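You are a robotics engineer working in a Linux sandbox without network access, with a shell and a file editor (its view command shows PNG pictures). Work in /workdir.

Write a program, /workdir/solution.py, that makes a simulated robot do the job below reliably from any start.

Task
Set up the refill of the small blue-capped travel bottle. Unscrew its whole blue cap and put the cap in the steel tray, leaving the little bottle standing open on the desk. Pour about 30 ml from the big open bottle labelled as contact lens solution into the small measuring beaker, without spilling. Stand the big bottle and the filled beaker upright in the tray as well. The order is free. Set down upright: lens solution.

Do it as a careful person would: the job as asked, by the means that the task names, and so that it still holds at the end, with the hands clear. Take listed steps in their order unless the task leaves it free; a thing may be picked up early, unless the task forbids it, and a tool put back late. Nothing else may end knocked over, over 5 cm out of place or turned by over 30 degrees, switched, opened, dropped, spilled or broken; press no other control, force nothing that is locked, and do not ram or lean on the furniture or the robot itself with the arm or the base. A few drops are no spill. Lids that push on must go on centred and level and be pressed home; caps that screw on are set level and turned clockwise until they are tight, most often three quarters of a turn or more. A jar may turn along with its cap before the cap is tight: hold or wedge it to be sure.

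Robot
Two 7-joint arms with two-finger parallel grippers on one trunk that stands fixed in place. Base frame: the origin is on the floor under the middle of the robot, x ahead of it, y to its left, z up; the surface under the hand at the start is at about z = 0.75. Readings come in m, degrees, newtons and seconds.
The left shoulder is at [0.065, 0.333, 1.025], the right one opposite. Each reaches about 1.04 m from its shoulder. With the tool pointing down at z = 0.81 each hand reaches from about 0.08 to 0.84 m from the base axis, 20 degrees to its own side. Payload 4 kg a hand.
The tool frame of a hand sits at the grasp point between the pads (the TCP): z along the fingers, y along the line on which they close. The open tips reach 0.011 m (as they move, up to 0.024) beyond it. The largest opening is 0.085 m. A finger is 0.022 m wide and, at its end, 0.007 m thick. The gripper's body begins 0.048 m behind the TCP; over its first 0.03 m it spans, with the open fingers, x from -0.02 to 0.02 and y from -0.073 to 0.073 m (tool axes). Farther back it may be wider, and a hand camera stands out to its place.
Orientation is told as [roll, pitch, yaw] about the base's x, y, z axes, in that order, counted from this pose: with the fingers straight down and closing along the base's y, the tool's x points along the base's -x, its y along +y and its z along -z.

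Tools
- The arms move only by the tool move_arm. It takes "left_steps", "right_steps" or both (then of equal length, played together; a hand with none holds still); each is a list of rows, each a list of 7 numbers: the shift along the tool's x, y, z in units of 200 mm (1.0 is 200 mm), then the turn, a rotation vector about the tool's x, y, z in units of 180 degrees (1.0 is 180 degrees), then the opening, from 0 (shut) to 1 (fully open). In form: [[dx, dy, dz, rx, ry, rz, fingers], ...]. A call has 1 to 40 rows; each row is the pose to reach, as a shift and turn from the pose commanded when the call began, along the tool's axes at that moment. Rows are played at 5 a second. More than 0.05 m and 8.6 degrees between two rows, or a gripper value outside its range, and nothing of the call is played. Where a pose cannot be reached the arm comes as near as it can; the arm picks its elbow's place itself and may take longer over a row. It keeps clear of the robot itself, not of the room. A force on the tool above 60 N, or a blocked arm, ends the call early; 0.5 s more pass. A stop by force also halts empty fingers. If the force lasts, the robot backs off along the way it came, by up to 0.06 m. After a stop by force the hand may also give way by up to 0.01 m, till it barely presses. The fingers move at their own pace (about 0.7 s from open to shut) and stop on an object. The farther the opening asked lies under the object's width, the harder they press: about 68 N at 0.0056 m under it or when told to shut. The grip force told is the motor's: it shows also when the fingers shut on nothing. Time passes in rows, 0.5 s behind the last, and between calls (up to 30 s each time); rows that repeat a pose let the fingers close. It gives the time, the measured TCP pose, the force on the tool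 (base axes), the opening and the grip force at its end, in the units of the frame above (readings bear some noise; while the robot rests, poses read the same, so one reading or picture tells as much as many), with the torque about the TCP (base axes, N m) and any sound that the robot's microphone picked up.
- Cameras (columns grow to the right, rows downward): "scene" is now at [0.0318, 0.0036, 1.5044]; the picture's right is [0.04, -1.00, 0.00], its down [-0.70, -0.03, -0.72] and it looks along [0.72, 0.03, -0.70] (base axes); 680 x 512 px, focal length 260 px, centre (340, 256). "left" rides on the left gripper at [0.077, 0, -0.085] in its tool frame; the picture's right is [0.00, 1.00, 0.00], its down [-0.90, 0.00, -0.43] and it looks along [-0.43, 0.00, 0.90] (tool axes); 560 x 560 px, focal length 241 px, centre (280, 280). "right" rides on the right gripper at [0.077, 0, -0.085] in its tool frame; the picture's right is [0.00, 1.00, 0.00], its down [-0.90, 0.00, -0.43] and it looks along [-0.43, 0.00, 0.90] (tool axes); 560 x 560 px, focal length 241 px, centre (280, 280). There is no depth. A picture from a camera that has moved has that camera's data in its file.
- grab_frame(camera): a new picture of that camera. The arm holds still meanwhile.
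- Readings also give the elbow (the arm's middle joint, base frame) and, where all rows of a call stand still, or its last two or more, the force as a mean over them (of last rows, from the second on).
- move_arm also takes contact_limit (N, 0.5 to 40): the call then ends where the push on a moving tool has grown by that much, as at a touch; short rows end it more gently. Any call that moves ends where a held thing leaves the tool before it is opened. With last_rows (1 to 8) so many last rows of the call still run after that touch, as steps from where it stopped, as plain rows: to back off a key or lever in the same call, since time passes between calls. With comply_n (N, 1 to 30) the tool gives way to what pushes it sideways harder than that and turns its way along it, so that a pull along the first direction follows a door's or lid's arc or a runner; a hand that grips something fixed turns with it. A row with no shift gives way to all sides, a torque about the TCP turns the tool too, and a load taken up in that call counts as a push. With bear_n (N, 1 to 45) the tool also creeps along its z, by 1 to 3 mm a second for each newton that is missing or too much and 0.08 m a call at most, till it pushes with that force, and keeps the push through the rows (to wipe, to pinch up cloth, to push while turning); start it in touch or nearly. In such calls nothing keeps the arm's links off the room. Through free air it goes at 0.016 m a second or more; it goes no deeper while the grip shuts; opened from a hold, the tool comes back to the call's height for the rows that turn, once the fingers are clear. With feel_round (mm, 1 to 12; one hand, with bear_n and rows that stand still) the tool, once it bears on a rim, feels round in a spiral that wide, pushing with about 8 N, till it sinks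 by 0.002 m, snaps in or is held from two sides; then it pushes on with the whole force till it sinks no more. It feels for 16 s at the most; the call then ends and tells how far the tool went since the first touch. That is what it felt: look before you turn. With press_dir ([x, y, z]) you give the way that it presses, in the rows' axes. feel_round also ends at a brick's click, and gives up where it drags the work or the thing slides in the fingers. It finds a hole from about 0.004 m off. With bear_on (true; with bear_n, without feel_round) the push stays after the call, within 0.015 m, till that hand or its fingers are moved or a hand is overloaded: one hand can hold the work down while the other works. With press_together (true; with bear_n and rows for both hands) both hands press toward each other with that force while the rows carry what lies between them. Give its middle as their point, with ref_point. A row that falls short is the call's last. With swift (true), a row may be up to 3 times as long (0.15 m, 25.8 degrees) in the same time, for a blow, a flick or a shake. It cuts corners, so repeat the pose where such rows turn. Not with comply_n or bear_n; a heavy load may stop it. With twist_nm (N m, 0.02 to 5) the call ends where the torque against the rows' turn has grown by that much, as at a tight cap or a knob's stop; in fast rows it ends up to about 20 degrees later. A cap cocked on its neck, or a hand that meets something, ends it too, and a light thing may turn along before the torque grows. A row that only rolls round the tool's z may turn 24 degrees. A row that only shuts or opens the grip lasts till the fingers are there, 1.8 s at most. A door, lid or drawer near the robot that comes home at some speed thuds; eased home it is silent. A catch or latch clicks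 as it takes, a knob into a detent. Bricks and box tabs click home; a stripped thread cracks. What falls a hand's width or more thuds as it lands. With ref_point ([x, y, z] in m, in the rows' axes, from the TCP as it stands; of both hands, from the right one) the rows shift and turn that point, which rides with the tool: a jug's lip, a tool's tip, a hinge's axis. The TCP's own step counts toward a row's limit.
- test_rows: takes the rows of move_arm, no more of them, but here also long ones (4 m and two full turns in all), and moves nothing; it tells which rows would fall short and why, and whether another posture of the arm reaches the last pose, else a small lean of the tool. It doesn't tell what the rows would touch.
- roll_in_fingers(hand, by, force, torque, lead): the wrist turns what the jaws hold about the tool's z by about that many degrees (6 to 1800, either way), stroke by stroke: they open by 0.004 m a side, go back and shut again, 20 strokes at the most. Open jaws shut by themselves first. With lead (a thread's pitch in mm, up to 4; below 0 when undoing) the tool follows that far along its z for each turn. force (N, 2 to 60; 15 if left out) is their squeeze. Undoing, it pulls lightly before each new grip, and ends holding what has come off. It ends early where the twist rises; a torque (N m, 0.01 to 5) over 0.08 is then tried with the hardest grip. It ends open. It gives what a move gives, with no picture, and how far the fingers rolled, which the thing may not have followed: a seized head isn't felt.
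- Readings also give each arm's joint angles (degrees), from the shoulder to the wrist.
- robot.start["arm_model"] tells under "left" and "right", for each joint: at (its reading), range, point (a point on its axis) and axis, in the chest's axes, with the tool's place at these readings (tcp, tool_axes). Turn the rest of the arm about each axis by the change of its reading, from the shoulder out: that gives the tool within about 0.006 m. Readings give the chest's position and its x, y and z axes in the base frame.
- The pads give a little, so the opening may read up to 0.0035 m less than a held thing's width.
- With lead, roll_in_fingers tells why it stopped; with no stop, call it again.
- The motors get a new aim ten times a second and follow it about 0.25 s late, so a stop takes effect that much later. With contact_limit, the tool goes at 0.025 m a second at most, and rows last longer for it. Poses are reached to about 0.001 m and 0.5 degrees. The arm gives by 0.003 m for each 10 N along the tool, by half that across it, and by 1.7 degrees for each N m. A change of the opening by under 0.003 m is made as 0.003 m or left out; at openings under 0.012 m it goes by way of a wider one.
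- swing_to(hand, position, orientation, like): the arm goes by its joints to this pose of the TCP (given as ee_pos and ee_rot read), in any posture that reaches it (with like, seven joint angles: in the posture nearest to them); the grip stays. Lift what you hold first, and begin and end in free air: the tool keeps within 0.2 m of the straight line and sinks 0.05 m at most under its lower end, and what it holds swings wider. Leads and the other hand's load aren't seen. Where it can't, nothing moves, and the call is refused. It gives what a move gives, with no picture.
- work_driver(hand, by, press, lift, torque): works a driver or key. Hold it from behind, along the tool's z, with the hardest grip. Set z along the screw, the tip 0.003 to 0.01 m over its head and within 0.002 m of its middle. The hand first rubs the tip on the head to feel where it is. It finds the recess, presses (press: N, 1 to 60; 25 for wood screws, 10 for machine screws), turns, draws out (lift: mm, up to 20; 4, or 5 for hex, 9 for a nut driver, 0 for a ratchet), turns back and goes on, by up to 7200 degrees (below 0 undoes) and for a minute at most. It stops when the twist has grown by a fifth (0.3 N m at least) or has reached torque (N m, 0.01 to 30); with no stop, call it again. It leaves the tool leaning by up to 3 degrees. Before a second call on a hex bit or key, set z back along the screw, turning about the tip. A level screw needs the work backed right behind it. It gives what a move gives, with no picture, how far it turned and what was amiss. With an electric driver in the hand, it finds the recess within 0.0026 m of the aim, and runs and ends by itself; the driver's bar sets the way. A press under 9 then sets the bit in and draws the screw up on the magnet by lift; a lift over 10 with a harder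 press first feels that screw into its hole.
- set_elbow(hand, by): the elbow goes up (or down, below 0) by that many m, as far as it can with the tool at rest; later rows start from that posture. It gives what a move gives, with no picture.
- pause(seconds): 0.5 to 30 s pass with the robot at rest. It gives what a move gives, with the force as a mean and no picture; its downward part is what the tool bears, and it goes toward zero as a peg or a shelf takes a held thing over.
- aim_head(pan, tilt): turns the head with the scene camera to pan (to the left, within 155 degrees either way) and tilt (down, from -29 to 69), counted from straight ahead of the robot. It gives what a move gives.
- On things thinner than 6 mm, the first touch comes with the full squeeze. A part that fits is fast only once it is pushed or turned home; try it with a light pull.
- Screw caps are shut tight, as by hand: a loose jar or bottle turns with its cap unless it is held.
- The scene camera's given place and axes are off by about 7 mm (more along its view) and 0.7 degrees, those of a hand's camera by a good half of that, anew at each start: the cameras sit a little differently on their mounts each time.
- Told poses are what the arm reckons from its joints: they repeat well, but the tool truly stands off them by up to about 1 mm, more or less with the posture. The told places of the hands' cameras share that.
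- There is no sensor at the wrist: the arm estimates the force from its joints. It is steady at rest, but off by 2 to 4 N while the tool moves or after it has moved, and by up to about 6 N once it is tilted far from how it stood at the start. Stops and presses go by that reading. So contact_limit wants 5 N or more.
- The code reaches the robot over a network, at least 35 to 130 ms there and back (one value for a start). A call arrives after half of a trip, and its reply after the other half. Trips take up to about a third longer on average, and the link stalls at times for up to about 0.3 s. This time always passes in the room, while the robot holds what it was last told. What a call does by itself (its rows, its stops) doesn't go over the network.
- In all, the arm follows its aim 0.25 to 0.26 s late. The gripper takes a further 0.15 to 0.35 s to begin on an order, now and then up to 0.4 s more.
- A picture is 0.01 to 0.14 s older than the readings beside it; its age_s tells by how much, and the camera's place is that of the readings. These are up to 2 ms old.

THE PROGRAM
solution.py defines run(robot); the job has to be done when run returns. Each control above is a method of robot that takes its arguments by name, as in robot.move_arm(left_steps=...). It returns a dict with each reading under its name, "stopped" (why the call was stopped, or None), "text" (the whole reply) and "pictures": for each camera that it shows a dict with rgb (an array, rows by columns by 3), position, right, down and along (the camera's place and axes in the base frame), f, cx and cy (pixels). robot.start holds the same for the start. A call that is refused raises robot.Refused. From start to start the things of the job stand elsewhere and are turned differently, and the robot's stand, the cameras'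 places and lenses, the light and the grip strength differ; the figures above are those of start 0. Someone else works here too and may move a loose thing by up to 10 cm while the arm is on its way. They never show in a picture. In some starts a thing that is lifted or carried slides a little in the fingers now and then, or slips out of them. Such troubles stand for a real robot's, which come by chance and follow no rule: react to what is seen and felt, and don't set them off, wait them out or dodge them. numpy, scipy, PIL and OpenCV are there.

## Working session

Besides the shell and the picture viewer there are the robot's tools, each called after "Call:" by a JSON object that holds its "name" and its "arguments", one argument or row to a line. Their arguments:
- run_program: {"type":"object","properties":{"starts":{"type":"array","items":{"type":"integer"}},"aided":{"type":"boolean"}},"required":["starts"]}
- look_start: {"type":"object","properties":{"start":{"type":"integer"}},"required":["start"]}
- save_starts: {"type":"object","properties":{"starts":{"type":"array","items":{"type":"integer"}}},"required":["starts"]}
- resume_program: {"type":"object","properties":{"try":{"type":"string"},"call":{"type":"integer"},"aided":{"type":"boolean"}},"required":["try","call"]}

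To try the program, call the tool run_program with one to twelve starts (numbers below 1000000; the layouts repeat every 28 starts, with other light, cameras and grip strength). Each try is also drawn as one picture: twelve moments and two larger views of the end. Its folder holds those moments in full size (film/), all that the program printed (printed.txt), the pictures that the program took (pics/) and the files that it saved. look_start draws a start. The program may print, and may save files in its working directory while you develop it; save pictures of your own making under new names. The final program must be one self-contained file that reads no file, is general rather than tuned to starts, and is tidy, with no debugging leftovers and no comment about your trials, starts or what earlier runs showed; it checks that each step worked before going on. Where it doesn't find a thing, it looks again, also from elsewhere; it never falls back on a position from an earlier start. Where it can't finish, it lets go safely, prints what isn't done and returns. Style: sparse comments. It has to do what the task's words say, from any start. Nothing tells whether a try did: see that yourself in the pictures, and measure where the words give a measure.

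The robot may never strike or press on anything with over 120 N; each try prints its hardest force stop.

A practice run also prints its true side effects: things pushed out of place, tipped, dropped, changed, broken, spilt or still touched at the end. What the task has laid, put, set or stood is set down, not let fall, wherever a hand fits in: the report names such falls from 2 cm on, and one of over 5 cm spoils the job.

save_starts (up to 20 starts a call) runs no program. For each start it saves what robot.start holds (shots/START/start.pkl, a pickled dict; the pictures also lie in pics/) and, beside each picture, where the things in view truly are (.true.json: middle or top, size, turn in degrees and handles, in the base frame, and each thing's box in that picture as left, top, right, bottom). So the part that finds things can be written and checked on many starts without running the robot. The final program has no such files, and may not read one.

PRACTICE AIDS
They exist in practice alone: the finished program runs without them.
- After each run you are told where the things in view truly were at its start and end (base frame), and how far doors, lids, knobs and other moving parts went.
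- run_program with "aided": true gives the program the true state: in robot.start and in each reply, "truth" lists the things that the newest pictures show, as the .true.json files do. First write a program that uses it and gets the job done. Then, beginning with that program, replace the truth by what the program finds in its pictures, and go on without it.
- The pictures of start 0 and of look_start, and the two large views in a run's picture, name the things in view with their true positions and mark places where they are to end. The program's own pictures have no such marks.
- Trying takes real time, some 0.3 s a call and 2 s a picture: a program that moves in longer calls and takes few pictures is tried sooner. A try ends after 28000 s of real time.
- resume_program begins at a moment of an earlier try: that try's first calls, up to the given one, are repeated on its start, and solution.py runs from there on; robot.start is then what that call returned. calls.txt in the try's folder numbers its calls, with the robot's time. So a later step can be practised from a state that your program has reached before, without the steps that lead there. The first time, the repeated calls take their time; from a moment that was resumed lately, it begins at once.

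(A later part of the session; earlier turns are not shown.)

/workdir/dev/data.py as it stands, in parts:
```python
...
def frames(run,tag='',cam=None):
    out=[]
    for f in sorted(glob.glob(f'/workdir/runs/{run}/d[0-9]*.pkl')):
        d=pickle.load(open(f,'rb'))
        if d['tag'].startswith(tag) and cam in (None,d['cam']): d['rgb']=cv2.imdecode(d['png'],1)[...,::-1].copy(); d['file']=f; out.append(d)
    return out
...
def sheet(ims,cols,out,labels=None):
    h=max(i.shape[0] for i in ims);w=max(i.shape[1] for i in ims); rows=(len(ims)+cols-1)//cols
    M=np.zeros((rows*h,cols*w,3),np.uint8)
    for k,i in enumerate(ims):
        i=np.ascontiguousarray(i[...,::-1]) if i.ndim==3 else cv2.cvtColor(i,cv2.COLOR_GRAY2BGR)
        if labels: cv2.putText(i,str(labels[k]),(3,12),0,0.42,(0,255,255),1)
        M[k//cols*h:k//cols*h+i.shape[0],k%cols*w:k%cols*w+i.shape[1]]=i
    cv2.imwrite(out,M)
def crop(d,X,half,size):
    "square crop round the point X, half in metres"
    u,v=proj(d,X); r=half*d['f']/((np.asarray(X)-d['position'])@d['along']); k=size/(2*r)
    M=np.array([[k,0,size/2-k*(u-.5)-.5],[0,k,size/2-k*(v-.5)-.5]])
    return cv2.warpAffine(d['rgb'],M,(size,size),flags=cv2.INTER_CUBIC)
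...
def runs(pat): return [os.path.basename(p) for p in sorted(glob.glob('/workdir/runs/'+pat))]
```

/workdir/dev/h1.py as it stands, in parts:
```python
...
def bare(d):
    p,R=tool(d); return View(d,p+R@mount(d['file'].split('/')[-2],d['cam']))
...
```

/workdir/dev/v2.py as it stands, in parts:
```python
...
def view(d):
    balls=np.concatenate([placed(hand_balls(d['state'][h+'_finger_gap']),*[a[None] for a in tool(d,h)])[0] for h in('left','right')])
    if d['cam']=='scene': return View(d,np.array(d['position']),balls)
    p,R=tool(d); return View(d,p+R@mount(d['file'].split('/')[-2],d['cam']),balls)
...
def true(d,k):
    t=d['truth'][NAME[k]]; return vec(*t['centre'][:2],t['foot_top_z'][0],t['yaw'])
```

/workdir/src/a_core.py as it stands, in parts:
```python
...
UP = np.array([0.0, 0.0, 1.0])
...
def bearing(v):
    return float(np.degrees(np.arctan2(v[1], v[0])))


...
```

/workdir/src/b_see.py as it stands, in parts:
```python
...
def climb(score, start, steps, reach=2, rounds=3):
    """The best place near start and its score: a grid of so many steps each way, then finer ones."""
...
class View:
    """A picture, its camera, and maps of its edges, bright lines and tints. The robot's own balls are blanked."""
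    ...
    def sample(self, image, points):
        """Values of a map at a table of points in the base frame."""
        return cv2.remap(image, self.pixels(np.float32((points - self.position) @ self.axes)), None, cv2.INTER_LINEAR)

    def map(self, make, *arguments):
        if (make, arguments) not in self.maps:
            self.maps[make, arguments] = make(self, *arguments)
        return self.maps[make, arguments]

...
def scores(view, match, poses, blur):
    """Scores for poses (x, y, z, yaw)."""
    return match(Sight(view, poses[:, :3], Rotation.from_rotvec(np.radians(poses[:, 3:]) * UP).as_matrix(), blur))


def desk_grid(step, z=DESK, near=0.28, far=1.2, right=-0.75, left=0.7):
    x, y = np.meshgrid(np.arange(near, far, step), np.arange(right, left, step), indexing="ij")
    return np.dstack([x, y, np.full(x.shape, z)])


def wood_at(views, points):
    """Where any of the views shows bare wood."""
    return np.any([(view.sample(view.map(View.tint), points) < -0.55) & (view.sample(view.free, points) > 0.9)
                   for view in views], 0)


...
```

```bash
cd /workdir; cat > dev/o2.py <<'E'
exec(open('/workdir/dev/v2.py').read())
def foreign(v):
    t=v.map(View.tint); wood=cv2.morphologyEx(cv2.medianBlur(t,5),cv2.MORPH_OPEN,np.ones((27,27),'u1'))
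    return np.maximum(np.minimum((t+.55)*5,(t-cv2.blur(wood,(9,9))-.2)*5),1-v.free*2)
ims=[]
for r in sys.argv[1:]:
    fr=frames(r,'survey')[:3]; V=[view(d) for d in fr]; tray=true(fr[0],'tray')
    p,_=climb(lambda P:scores(V[0],tray_match,P,1.0),tray,[.004,.004,0,0],10); V[0].position=V[0].position+(tray-p)[:3]
    G=desk_grid(.004); wood=wood_at(V,G); xs,ys=G[:,0,0],G[0,:,1]
    rows=wood[:,(ys>-.4)&(ys<.3)].mean(1); back=xs[rows>.3].max()
    cols=wood[(xs>.6)&(xs<back-.05)].mean(0); right=ys[cols>.3].min()
    print(r,'back-tray %.3f right %.3f right-tray %.3f'%(back-tray[0],right,right-tray[1]))
    H=np.zeros(G.shape[:2]); alive=np.ones(G.shape[:2],bool)
    occ=[]
    for z in np.arange(.005,.12,.01):
        occ.append(np.all([cv2.dilate(v.sample(v.map(foreign),G+UP*z),np.ones((2,2)))>0 for v in V],0))
    occ=np.array(occ)&(G[...,0]<back-.01)&(G[...,1]>right+.01)&(G[...,0]>tray[0]-.1)
    lab,n=ndimage.label(occ); occ=np.isin(lab,np.unique(lab[0]))&occ
    H=(occ*np.arange(1,len(occ)+1)[:,None,None]).max(0)
    im=V[0].sample(V[0].rgb,G).clip(0,255).astype('u1'); col=cv2.applyColorMap((H*21).astype('u1'),cv2.COLORMAP_JET)[...,::-1]
    im[H>0]=col[H>0]; im[np.abs(xs-back)<.002]=255; im[:,np.abs(ys-right)<.002]=255
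    ims.append(cv2.resize(im[::-1,::-1],None,fx=1.4,fy=1.4,interpolation=cv2.INTER_NEAREST))
sheet(ims,4,'v/a.png',sys.argv[1:])
E
python3 dev/o2.py $(ls runs | grep -E "^01[23]" | head -16)
```

```text
012_start28 back-tray 0.570 right -0.550 right-tray -0.662
012_start29 back-tray 0.568 right -0.606 right-tray -0.664
012_start30 back-tray 0.512 right -0.554 right-tray -0.504
012_start31 back-tray 0.580 right -0.558 right-tray -0.610
012_start32 back-tray 0.590 right -0.554 right-tray -0.633
012_start33 back-tray 0.566 right -0.502 right-tray -0.402
012_start34 back-tray 0.566 right -0.554 right-tray -0.574
012_start35 back-tray 0.582 right -0.598 right-tray -0.631
012_start36 back-tray 0.616 right -0.602 right-tray -0.502
012_start37 back-tray 0.570 right -0.602 right-tray -0.635
012_start38 back-tray 0.566 right -0.558 right-tray -0.466
012_start39 back-tray 0.576 right -0.602 right-tray -0.425
013_start40 back-tray 0.647 right -0.550 right-tray -0.500
013_start41 back-tray 0.570 right -0.554 right-tray -0.607
013_start42 back-tray 0.535 right -0.554 right-tray -0.504
013_start43 back-tray 0.572 right -0.554 right-tray -0.560
```

View /workdir/v/a.png

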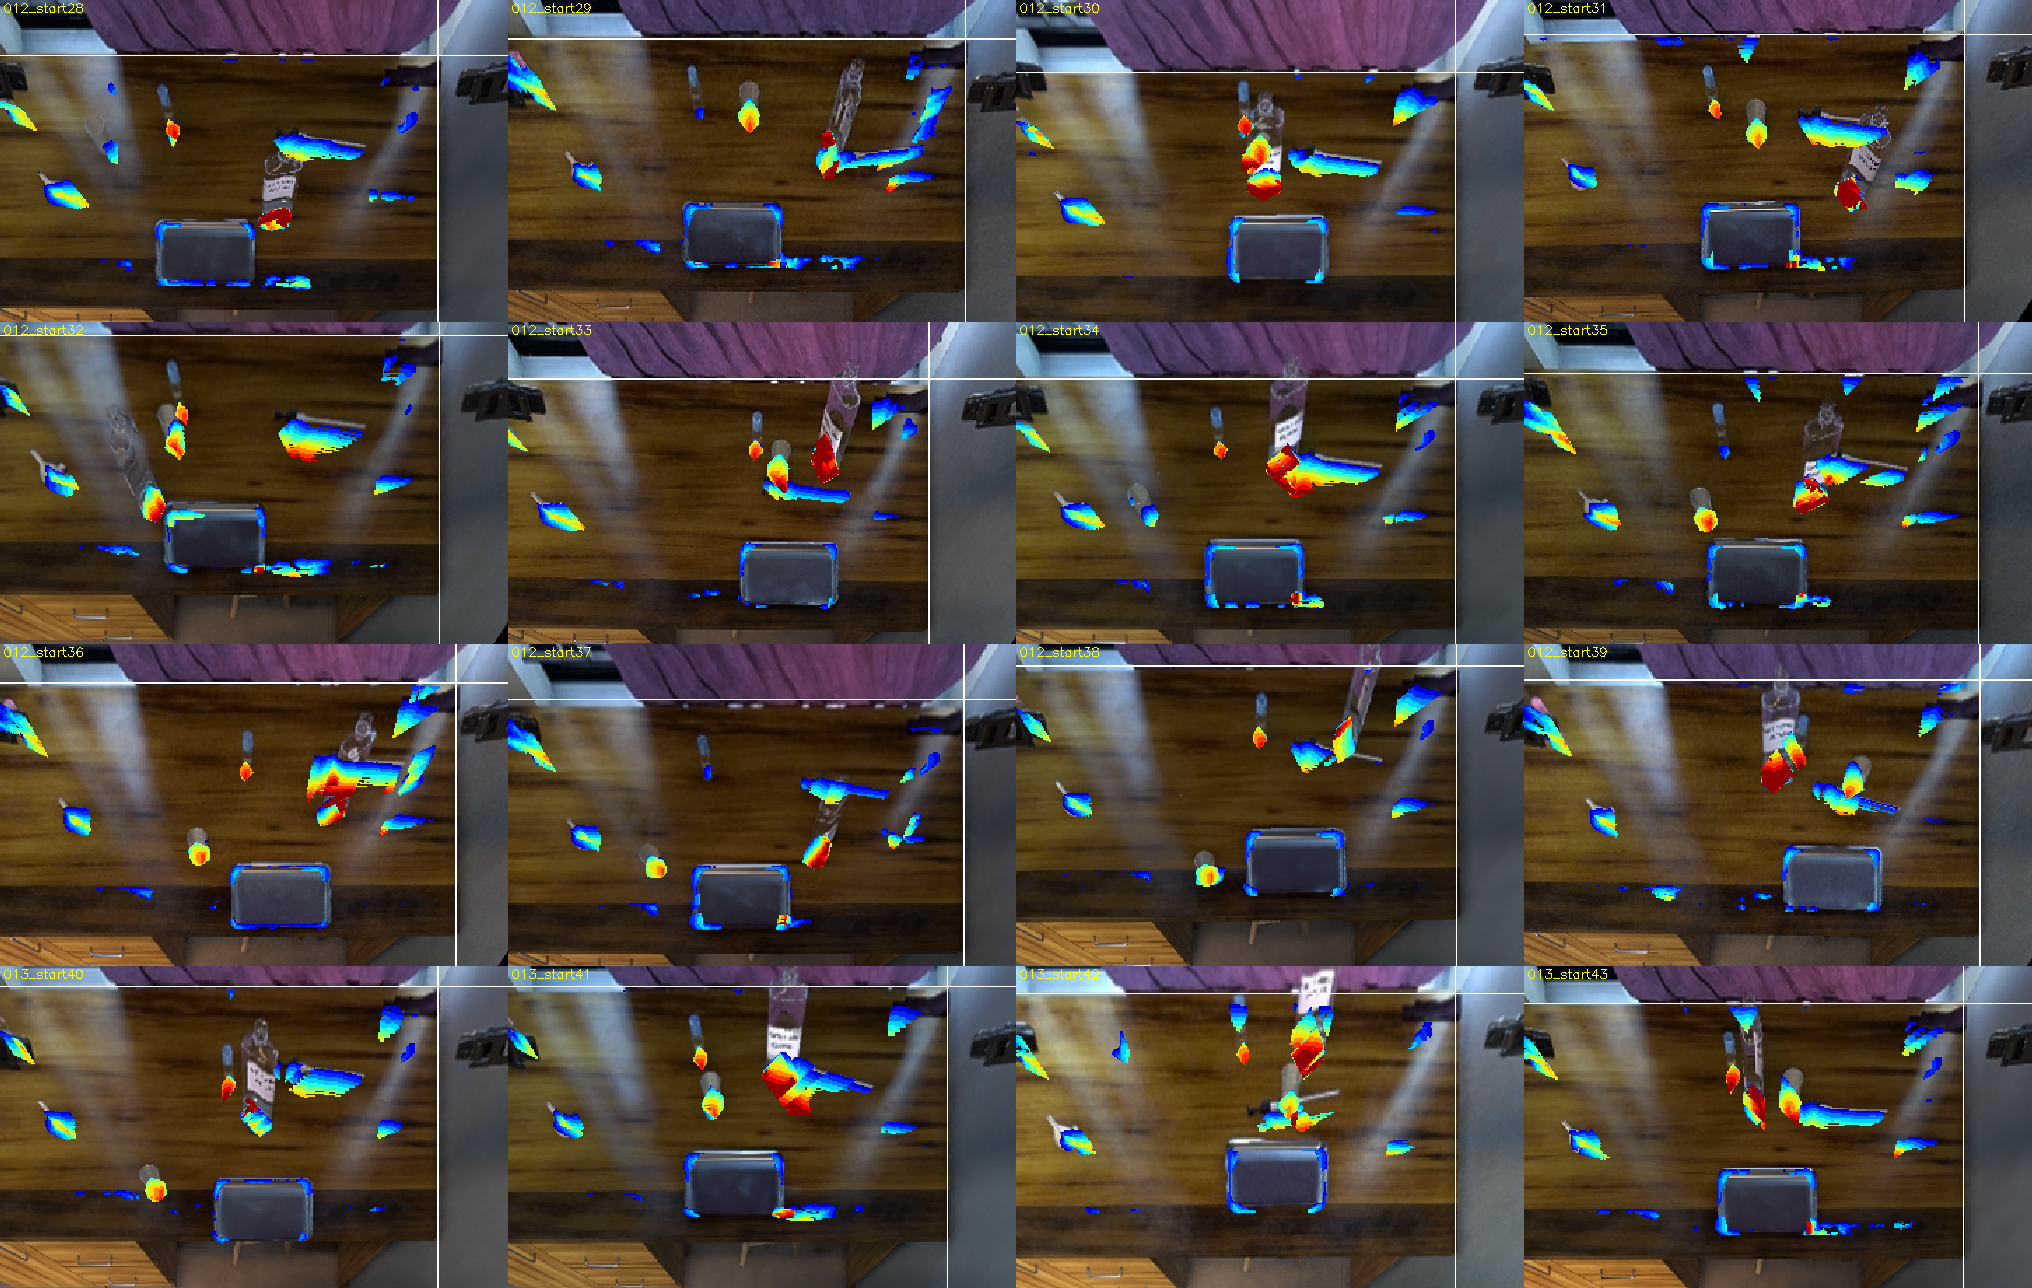

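```bash
cd /workdir; sed -i 's/^    lab,n=ndimage.label.*$/    occ=np.cumprod(occ[1:],0)>0/' dev/o2.py; sed -i 's/np.arange(.005,.12,.01)/np.arange(.002,.12,.01)/' dev/o2.py; python3 dev/o2.py $(ls runs | grep -E "^01[34]" | sed -n 5,16p) 014_start75 012_start32 012_start36 012_start33
```

```text
013_start44 back-tray 0.570 right -0.614 right-tray -0.457
013_start45 back-tray 0.572 right -0.562 right-tray -0.685
013_start46 back-tray 0.649 right -0.502 right-tray -0.502
013_start47 back-tray 0.574 right -0.602 right-tray -0.562
013_start48 back-tray 0.580 right -0.554 right-tray -0.686
013_start49 back-tray 0.566 right -0.554 right-tray -0.559
013_start50 back-tray 0.554 right -0.550 right-tray -0.374
013_start51 back-tray 0.632 right -0.510 right-tray -0.510
014_start52 back-tray 0.566 right -0.550 right-tray -0.615
014_start53 back-tray 0.608 right -0.558 right-tray -0.508
014_start54 back-tray 0.564 right -0.498 right-tray -0.622
014_start55 back-tray 0.558 right -0.498 right-tray -0.547
014_start75 back-tray 0.562 right -0.606 right-tray -0.566
012_start32 back-tray 0.590 right -0.554 right-tray -0.633
012_start36 back-tray 0.616 right -0.602 right-tray -0.502
012_start33 back-tray 0.566 right -0.502 right-tray -0.402
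```

View /workdir/v/a.png

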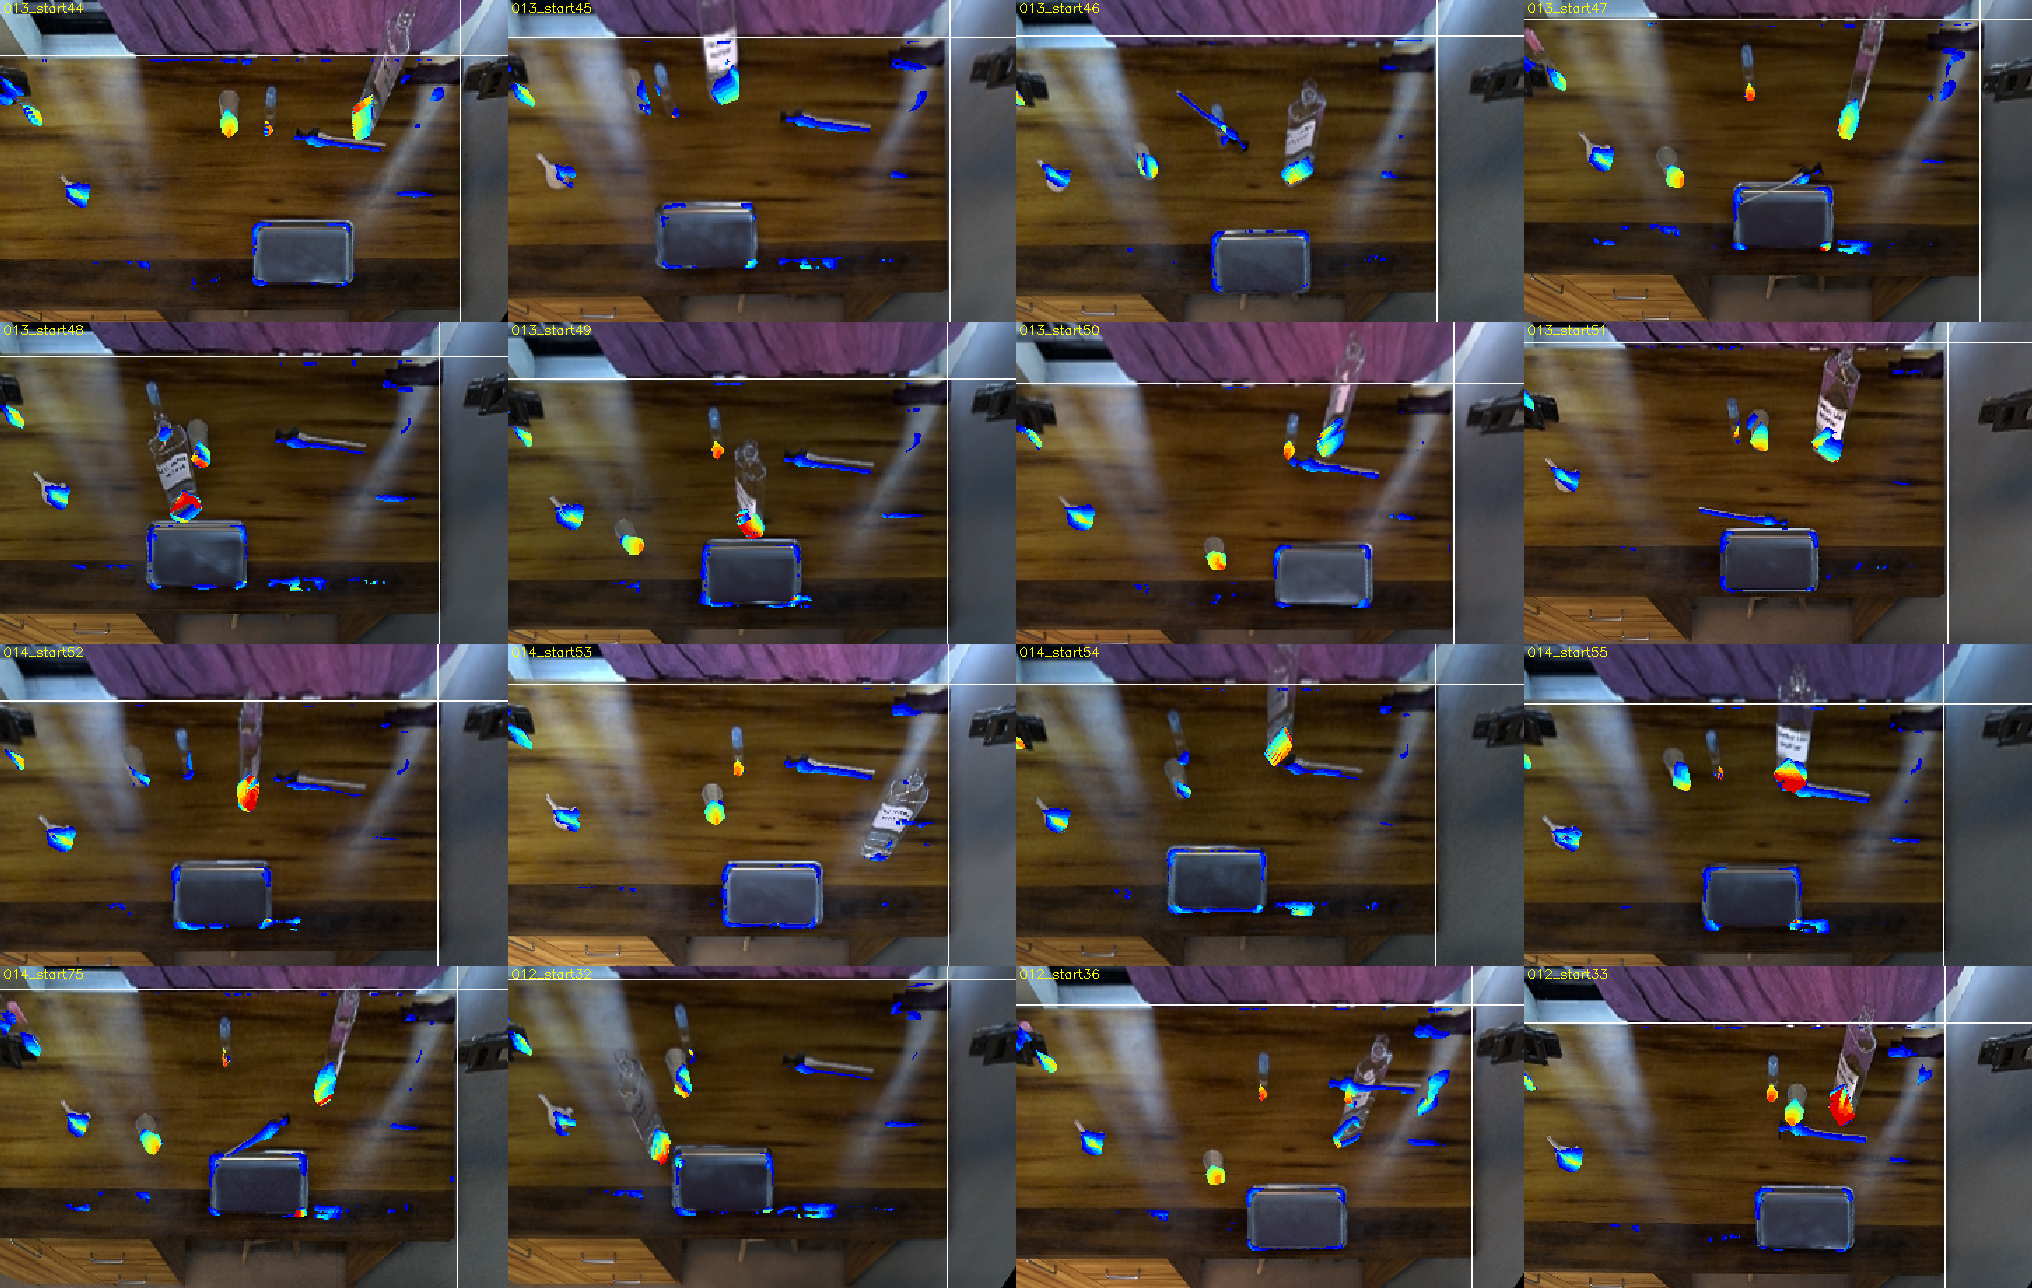

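```bash
cd /workdir; cat > dev/g2.py <<'E'
exec(open('/workdir/dev/h1.py').read().split("if __name__")[0])
def fitrim(v,foot):
    P,_=climb(lambda P:scores(v,rim_match,P,1.6),np.append(foot,0),[.0015,.0015,.0015,0],(5,5,2,0),1)
    return climb(lambda P:scores(v,rim_match,P,.8),P,[.0007,.0007,.0007,0],2,3)
HS=np.arange(-.004,.058,.0004)
def wall(v,c,span=60,n=41):
    a=np.radians(bearing(c-v.position)+np.linspace(span,-span,n)); r=.0199+.065*HS[:,None]
    return v.sample(cv2.GaussianBlur(v.rgb,(0,0),.6),c+np.dstack([r*np.cos(a),r*np.sin(a),HS[:,None]+0*a]))
if __name__=='__main__':
  ims=[];lab=[];i2=[];i3=[];i4=[]
  for r in runs('011_*'):
    a,b=frames(r,'pour zero')[0],frames(r,'pour after')[0]; W=[]
    for d in(a,b):
        v=bare(d); T=true(d,'beaker'); P,s=fitrim(v,T[:3]); print(r,(P[:3]-T[:3])*1000,round(s,2)); W.append(wall(v,P[:3])); d['position']=v.position
    ims.append(crop(a,T[:3]+UP*.035,.05,245)); i2.append(crop(b,T[:3]+UP*.035,.05,245))
    D=np.log((W[1]+10)/(W[0]+10)); D-=np.median(D[HS>.045],(0,1))
    i3.append(cv2.resize(np.clip(128+D*400,0,255).astype('u1')[::-1],(245,245)))
    i4.append(cv2.resize(W[1].astype('u1')[::-1],(245,245)))
  sheet(ims+i2+i4+i3,8,'v/a.png')
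E
python3 dev/g2.py
```

```text
011_start1 [0.35 0.18 0.18] 1.18
011_start1 [ 0.35  0.7  -0.45] 1.24
011_start10 [-0.7   0.35 -0.27] 1.23
011_start10 [-0.7   0.17 -0.1 ] 1.26
011_start17 [1.15 0.35 0.18] 1.18
011_start17 [0.8  0.52 0.43] 1.16
011_start22 [-0.7  -0.27  0.43] 1.23
011_start22 [-0.7  -0.45  0.43] 1.25
011_start3 [0.45 0.7  0.25] 0.83
011_start3 [0.8  0.53 0.08] 0.83
011_start4 [0.   0.   0.35] 1.21
011_start4 [-0.17  0.17  0.17] 1.21
011_start5 [ 0.8  -0.28  0.43] 1.12
011_start5 [ 0.98 -0.45  0.08] 1.16
011_start7 [-0.17  1.23  0.43] 1.26
011_start7 [-0.35  1.68  0.35] 1.28
```

View /workdir/v/a.png

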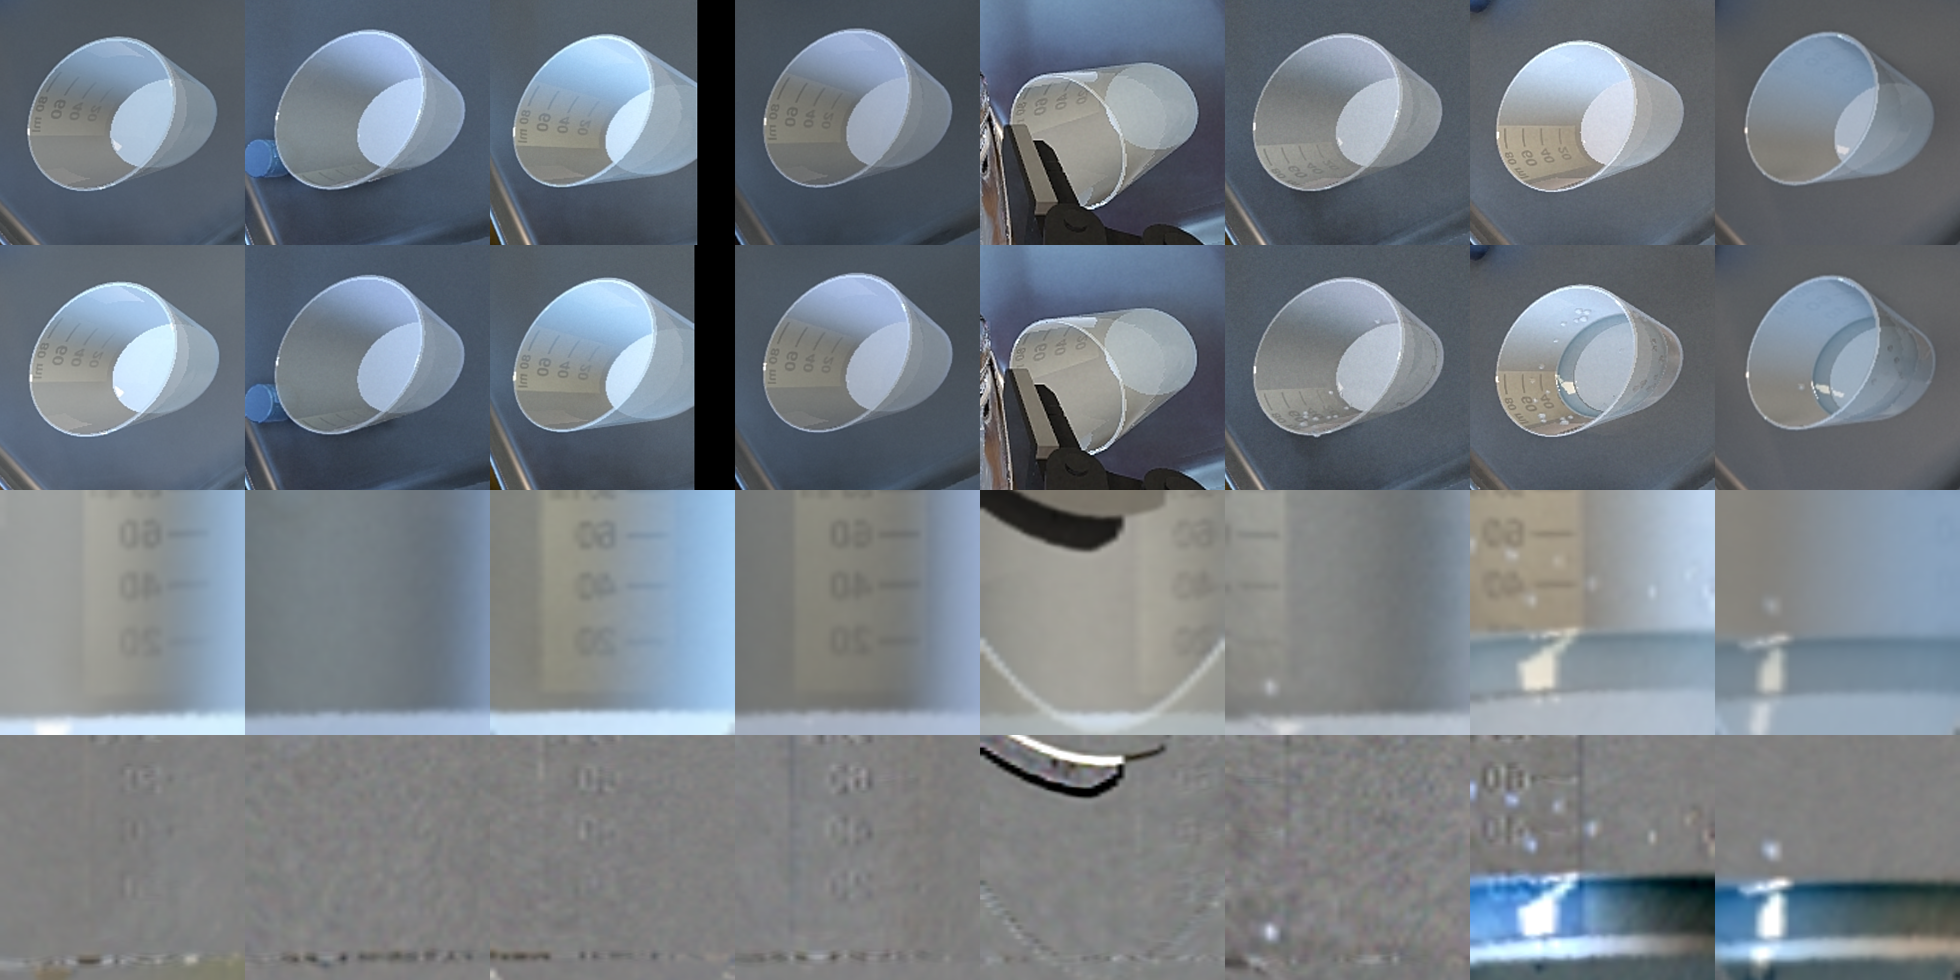

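```bash
cd /workdir; cat > dev/g3.py <<'E'
exec(open('/workdir/dev/g2.py').read().split("if __name__")[0])
def profile(v,c,dr=0):
    a=np.radians(bearing(c-v.position)+np.linspace(50,-50,41)); r=.0199-dr+.065*HS[:,None]
    W=np.log(v.sample(cv2.GaussianBlur(v.rgb,(0,0),.6),c+np.dstack([r*np.cos(a),r*np.sin(a),HS[:,None]+0*a]))+10)
    g=np.linalg.norm(ndimage.gaussian_filter(W,(2,2,0),(1,0,0)),axis=2)*5
    return np.percentile(g,40,axis=1)
rows=[]
for r in runs('011_*')+['009_start0']:
    fr=frames(r,'pour'); P=[]
    for d in fr:
        v=bare(d); T=true(d,'beaker'); c,s=fitrim(v,T[:3]); p=profile(v,c[:3],.0005); P.append(p)
    im=np.clip(np.array(P).T[::-1]*2500,0,255).astype('u1'); im=cv2.resize(im,None,fx=12,fy=2,interpolation=cv2.INTER_NEAREST); rows.append(im)
    print(r,[d['tag'][5:] for d in fr][-8:],'dry max %.3f'%max(p[(HS>.03)&(HS<.05)].max() for p in P),'last peak %.3f at %.4f'%(P[-1][HS>.008].max(),HS[HS>.008][P[-1][HS>.008].argmax()]))
cv2.imwrite('v/a.png',np.hstack([np.pad(i,((0,0),(0,6)),constant_values=255) for i in rows]))
E
python3 dev/g3.py
```

```text
Traceback (most recent call last):
  File "/workdir/dev/g3.py", line 1, in <module>
    exec(open('/workdir/dev/g2.py').read().split("if __name__")[0])
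    ~~~~^^^^^^^^^^^^^^^^^^^^^^^^^^^^^^^^^^^^^^^^^^^^^^^^^^^^^^^^^^^
  File "<string>", line 1
    exec(open('/workdir/dev/h1.py').read().split("
                                                 ^
SyntaxError: unterminated string literal (detected at line 1)
```

View /workdir/v/a.png

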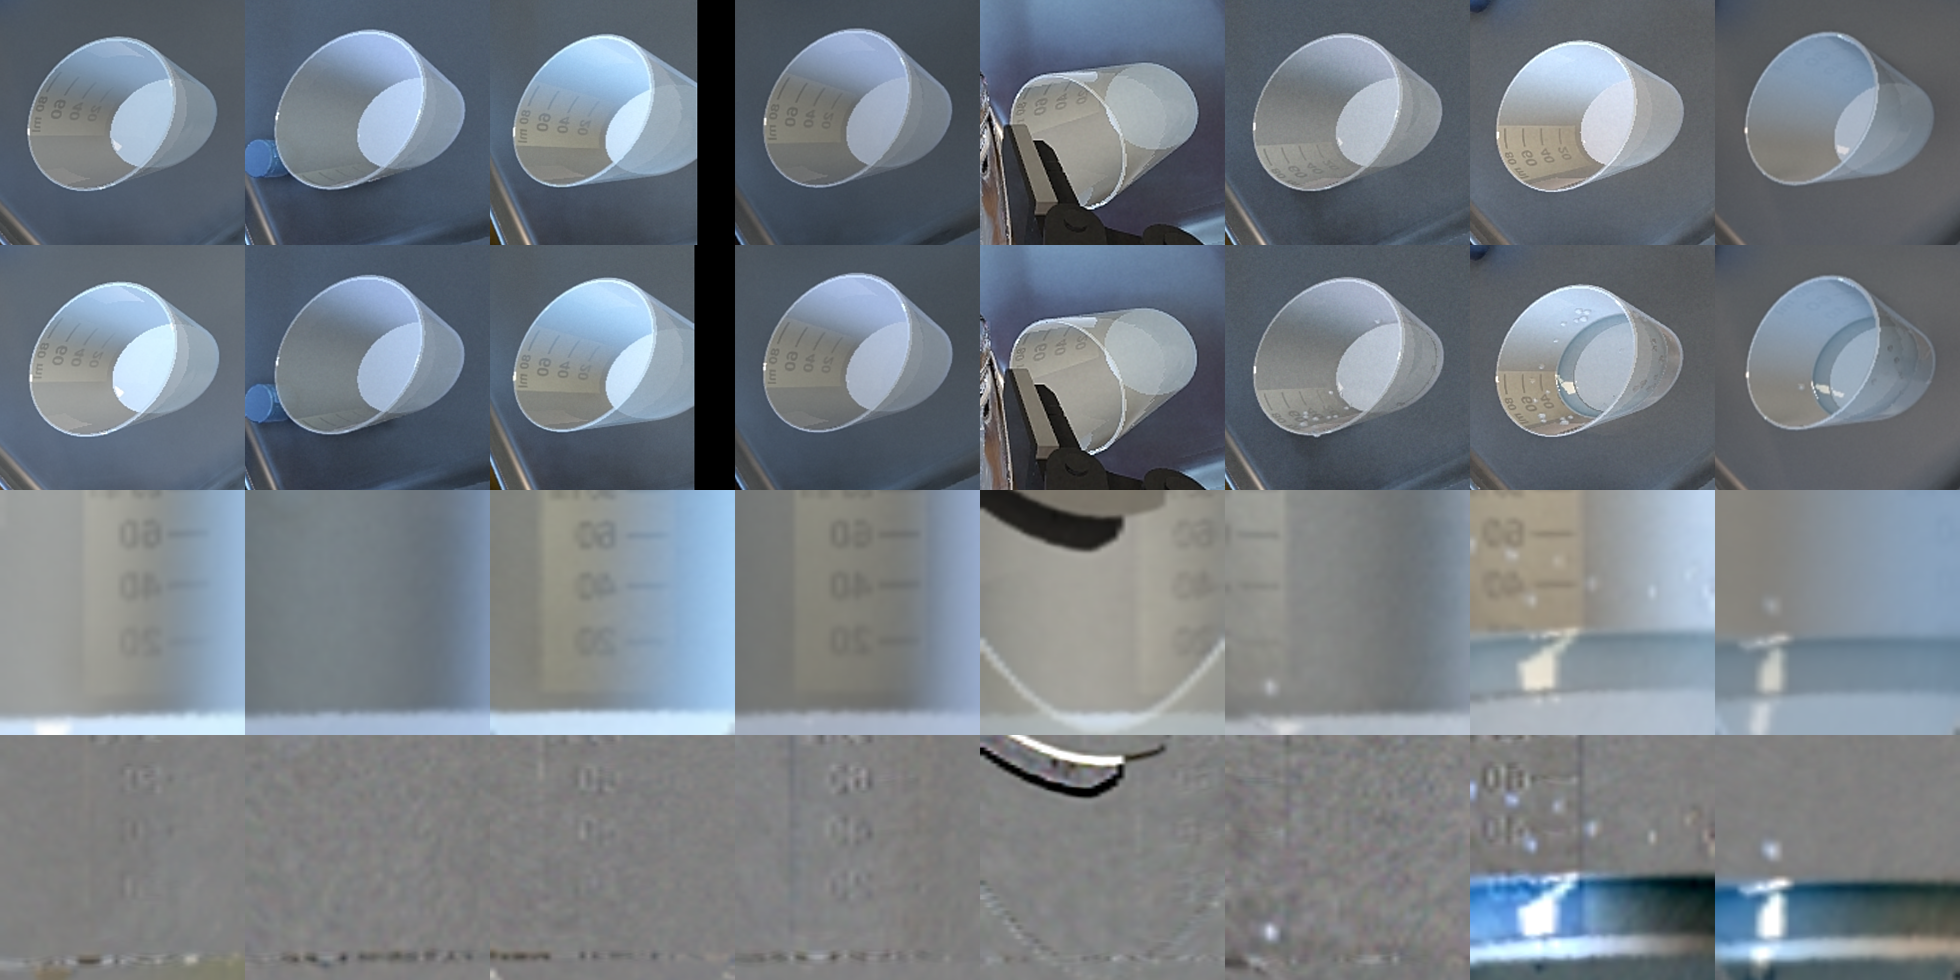

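```bash
cd /workdir; sed -i "1s/.*/exec(open('\/workdir\/dev\/g2.py').read().split('\\\\nif __name__')[0])/" dev/g3.py; head -1 dev/g3.py; python3 dev/g3.py
```

```text
exec(open('/workdir/dev/g2.py').read().split('\nif __name__')[0])
011_start1 ['85.0', '85.2', '85.5', '85.8', '86.0', '86.2', 'end', 'after'] dry max 0.012 last peak 0.010 at 0.0232
011_start10 ['85.7', '86.0', '86.2', '86.5', '86.7', '87.0', 'end', 'after'] dry max 0.016 last peak 0.009 at 0.0524
011_start17 ['84.0', '83.7', '85.2', '84.9', '85.2', '85.4', 'end', 'after'] dry max 0.021 last peak 0.028 at 0.0080
011_start22 ['zero', '79.5', '81.0', '82.5', '84.0', 'end', 'after'] dry max 0.017 last peak 0.026 at 0.0084
011_start3 ['zero', '79.5', '81.0', '82.5', 'end', 'after'] dry max 0.208 last peak 0.165 at 0.0520
011_start4 ['90.8', '91.0', '91.2', '91.5', '91.8', '92.0', 'end', 'after'] dry max 0.021 last peak 0.013 at 0.0116
011_start5 ['93.4', '93.1', '93.1', '93.4', '93.6', '93.9', 'end', 'after'] dry max 0.039 last peak 0.205 at 0.0220
011_start7 ['94.0', '94.0', '94.2', '94.2', '94.5', '94.5', 'end', 'after'] dry max 0.007 last peak 0.246 at 0.0212
009_start0 ['76', '80.0 0.0', '83.0 0.0', '85.0 -40.8', '86.0 -65.2', '86.5 92.8'] dry max 0.011 last peak 0.011 at 0.0364
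```

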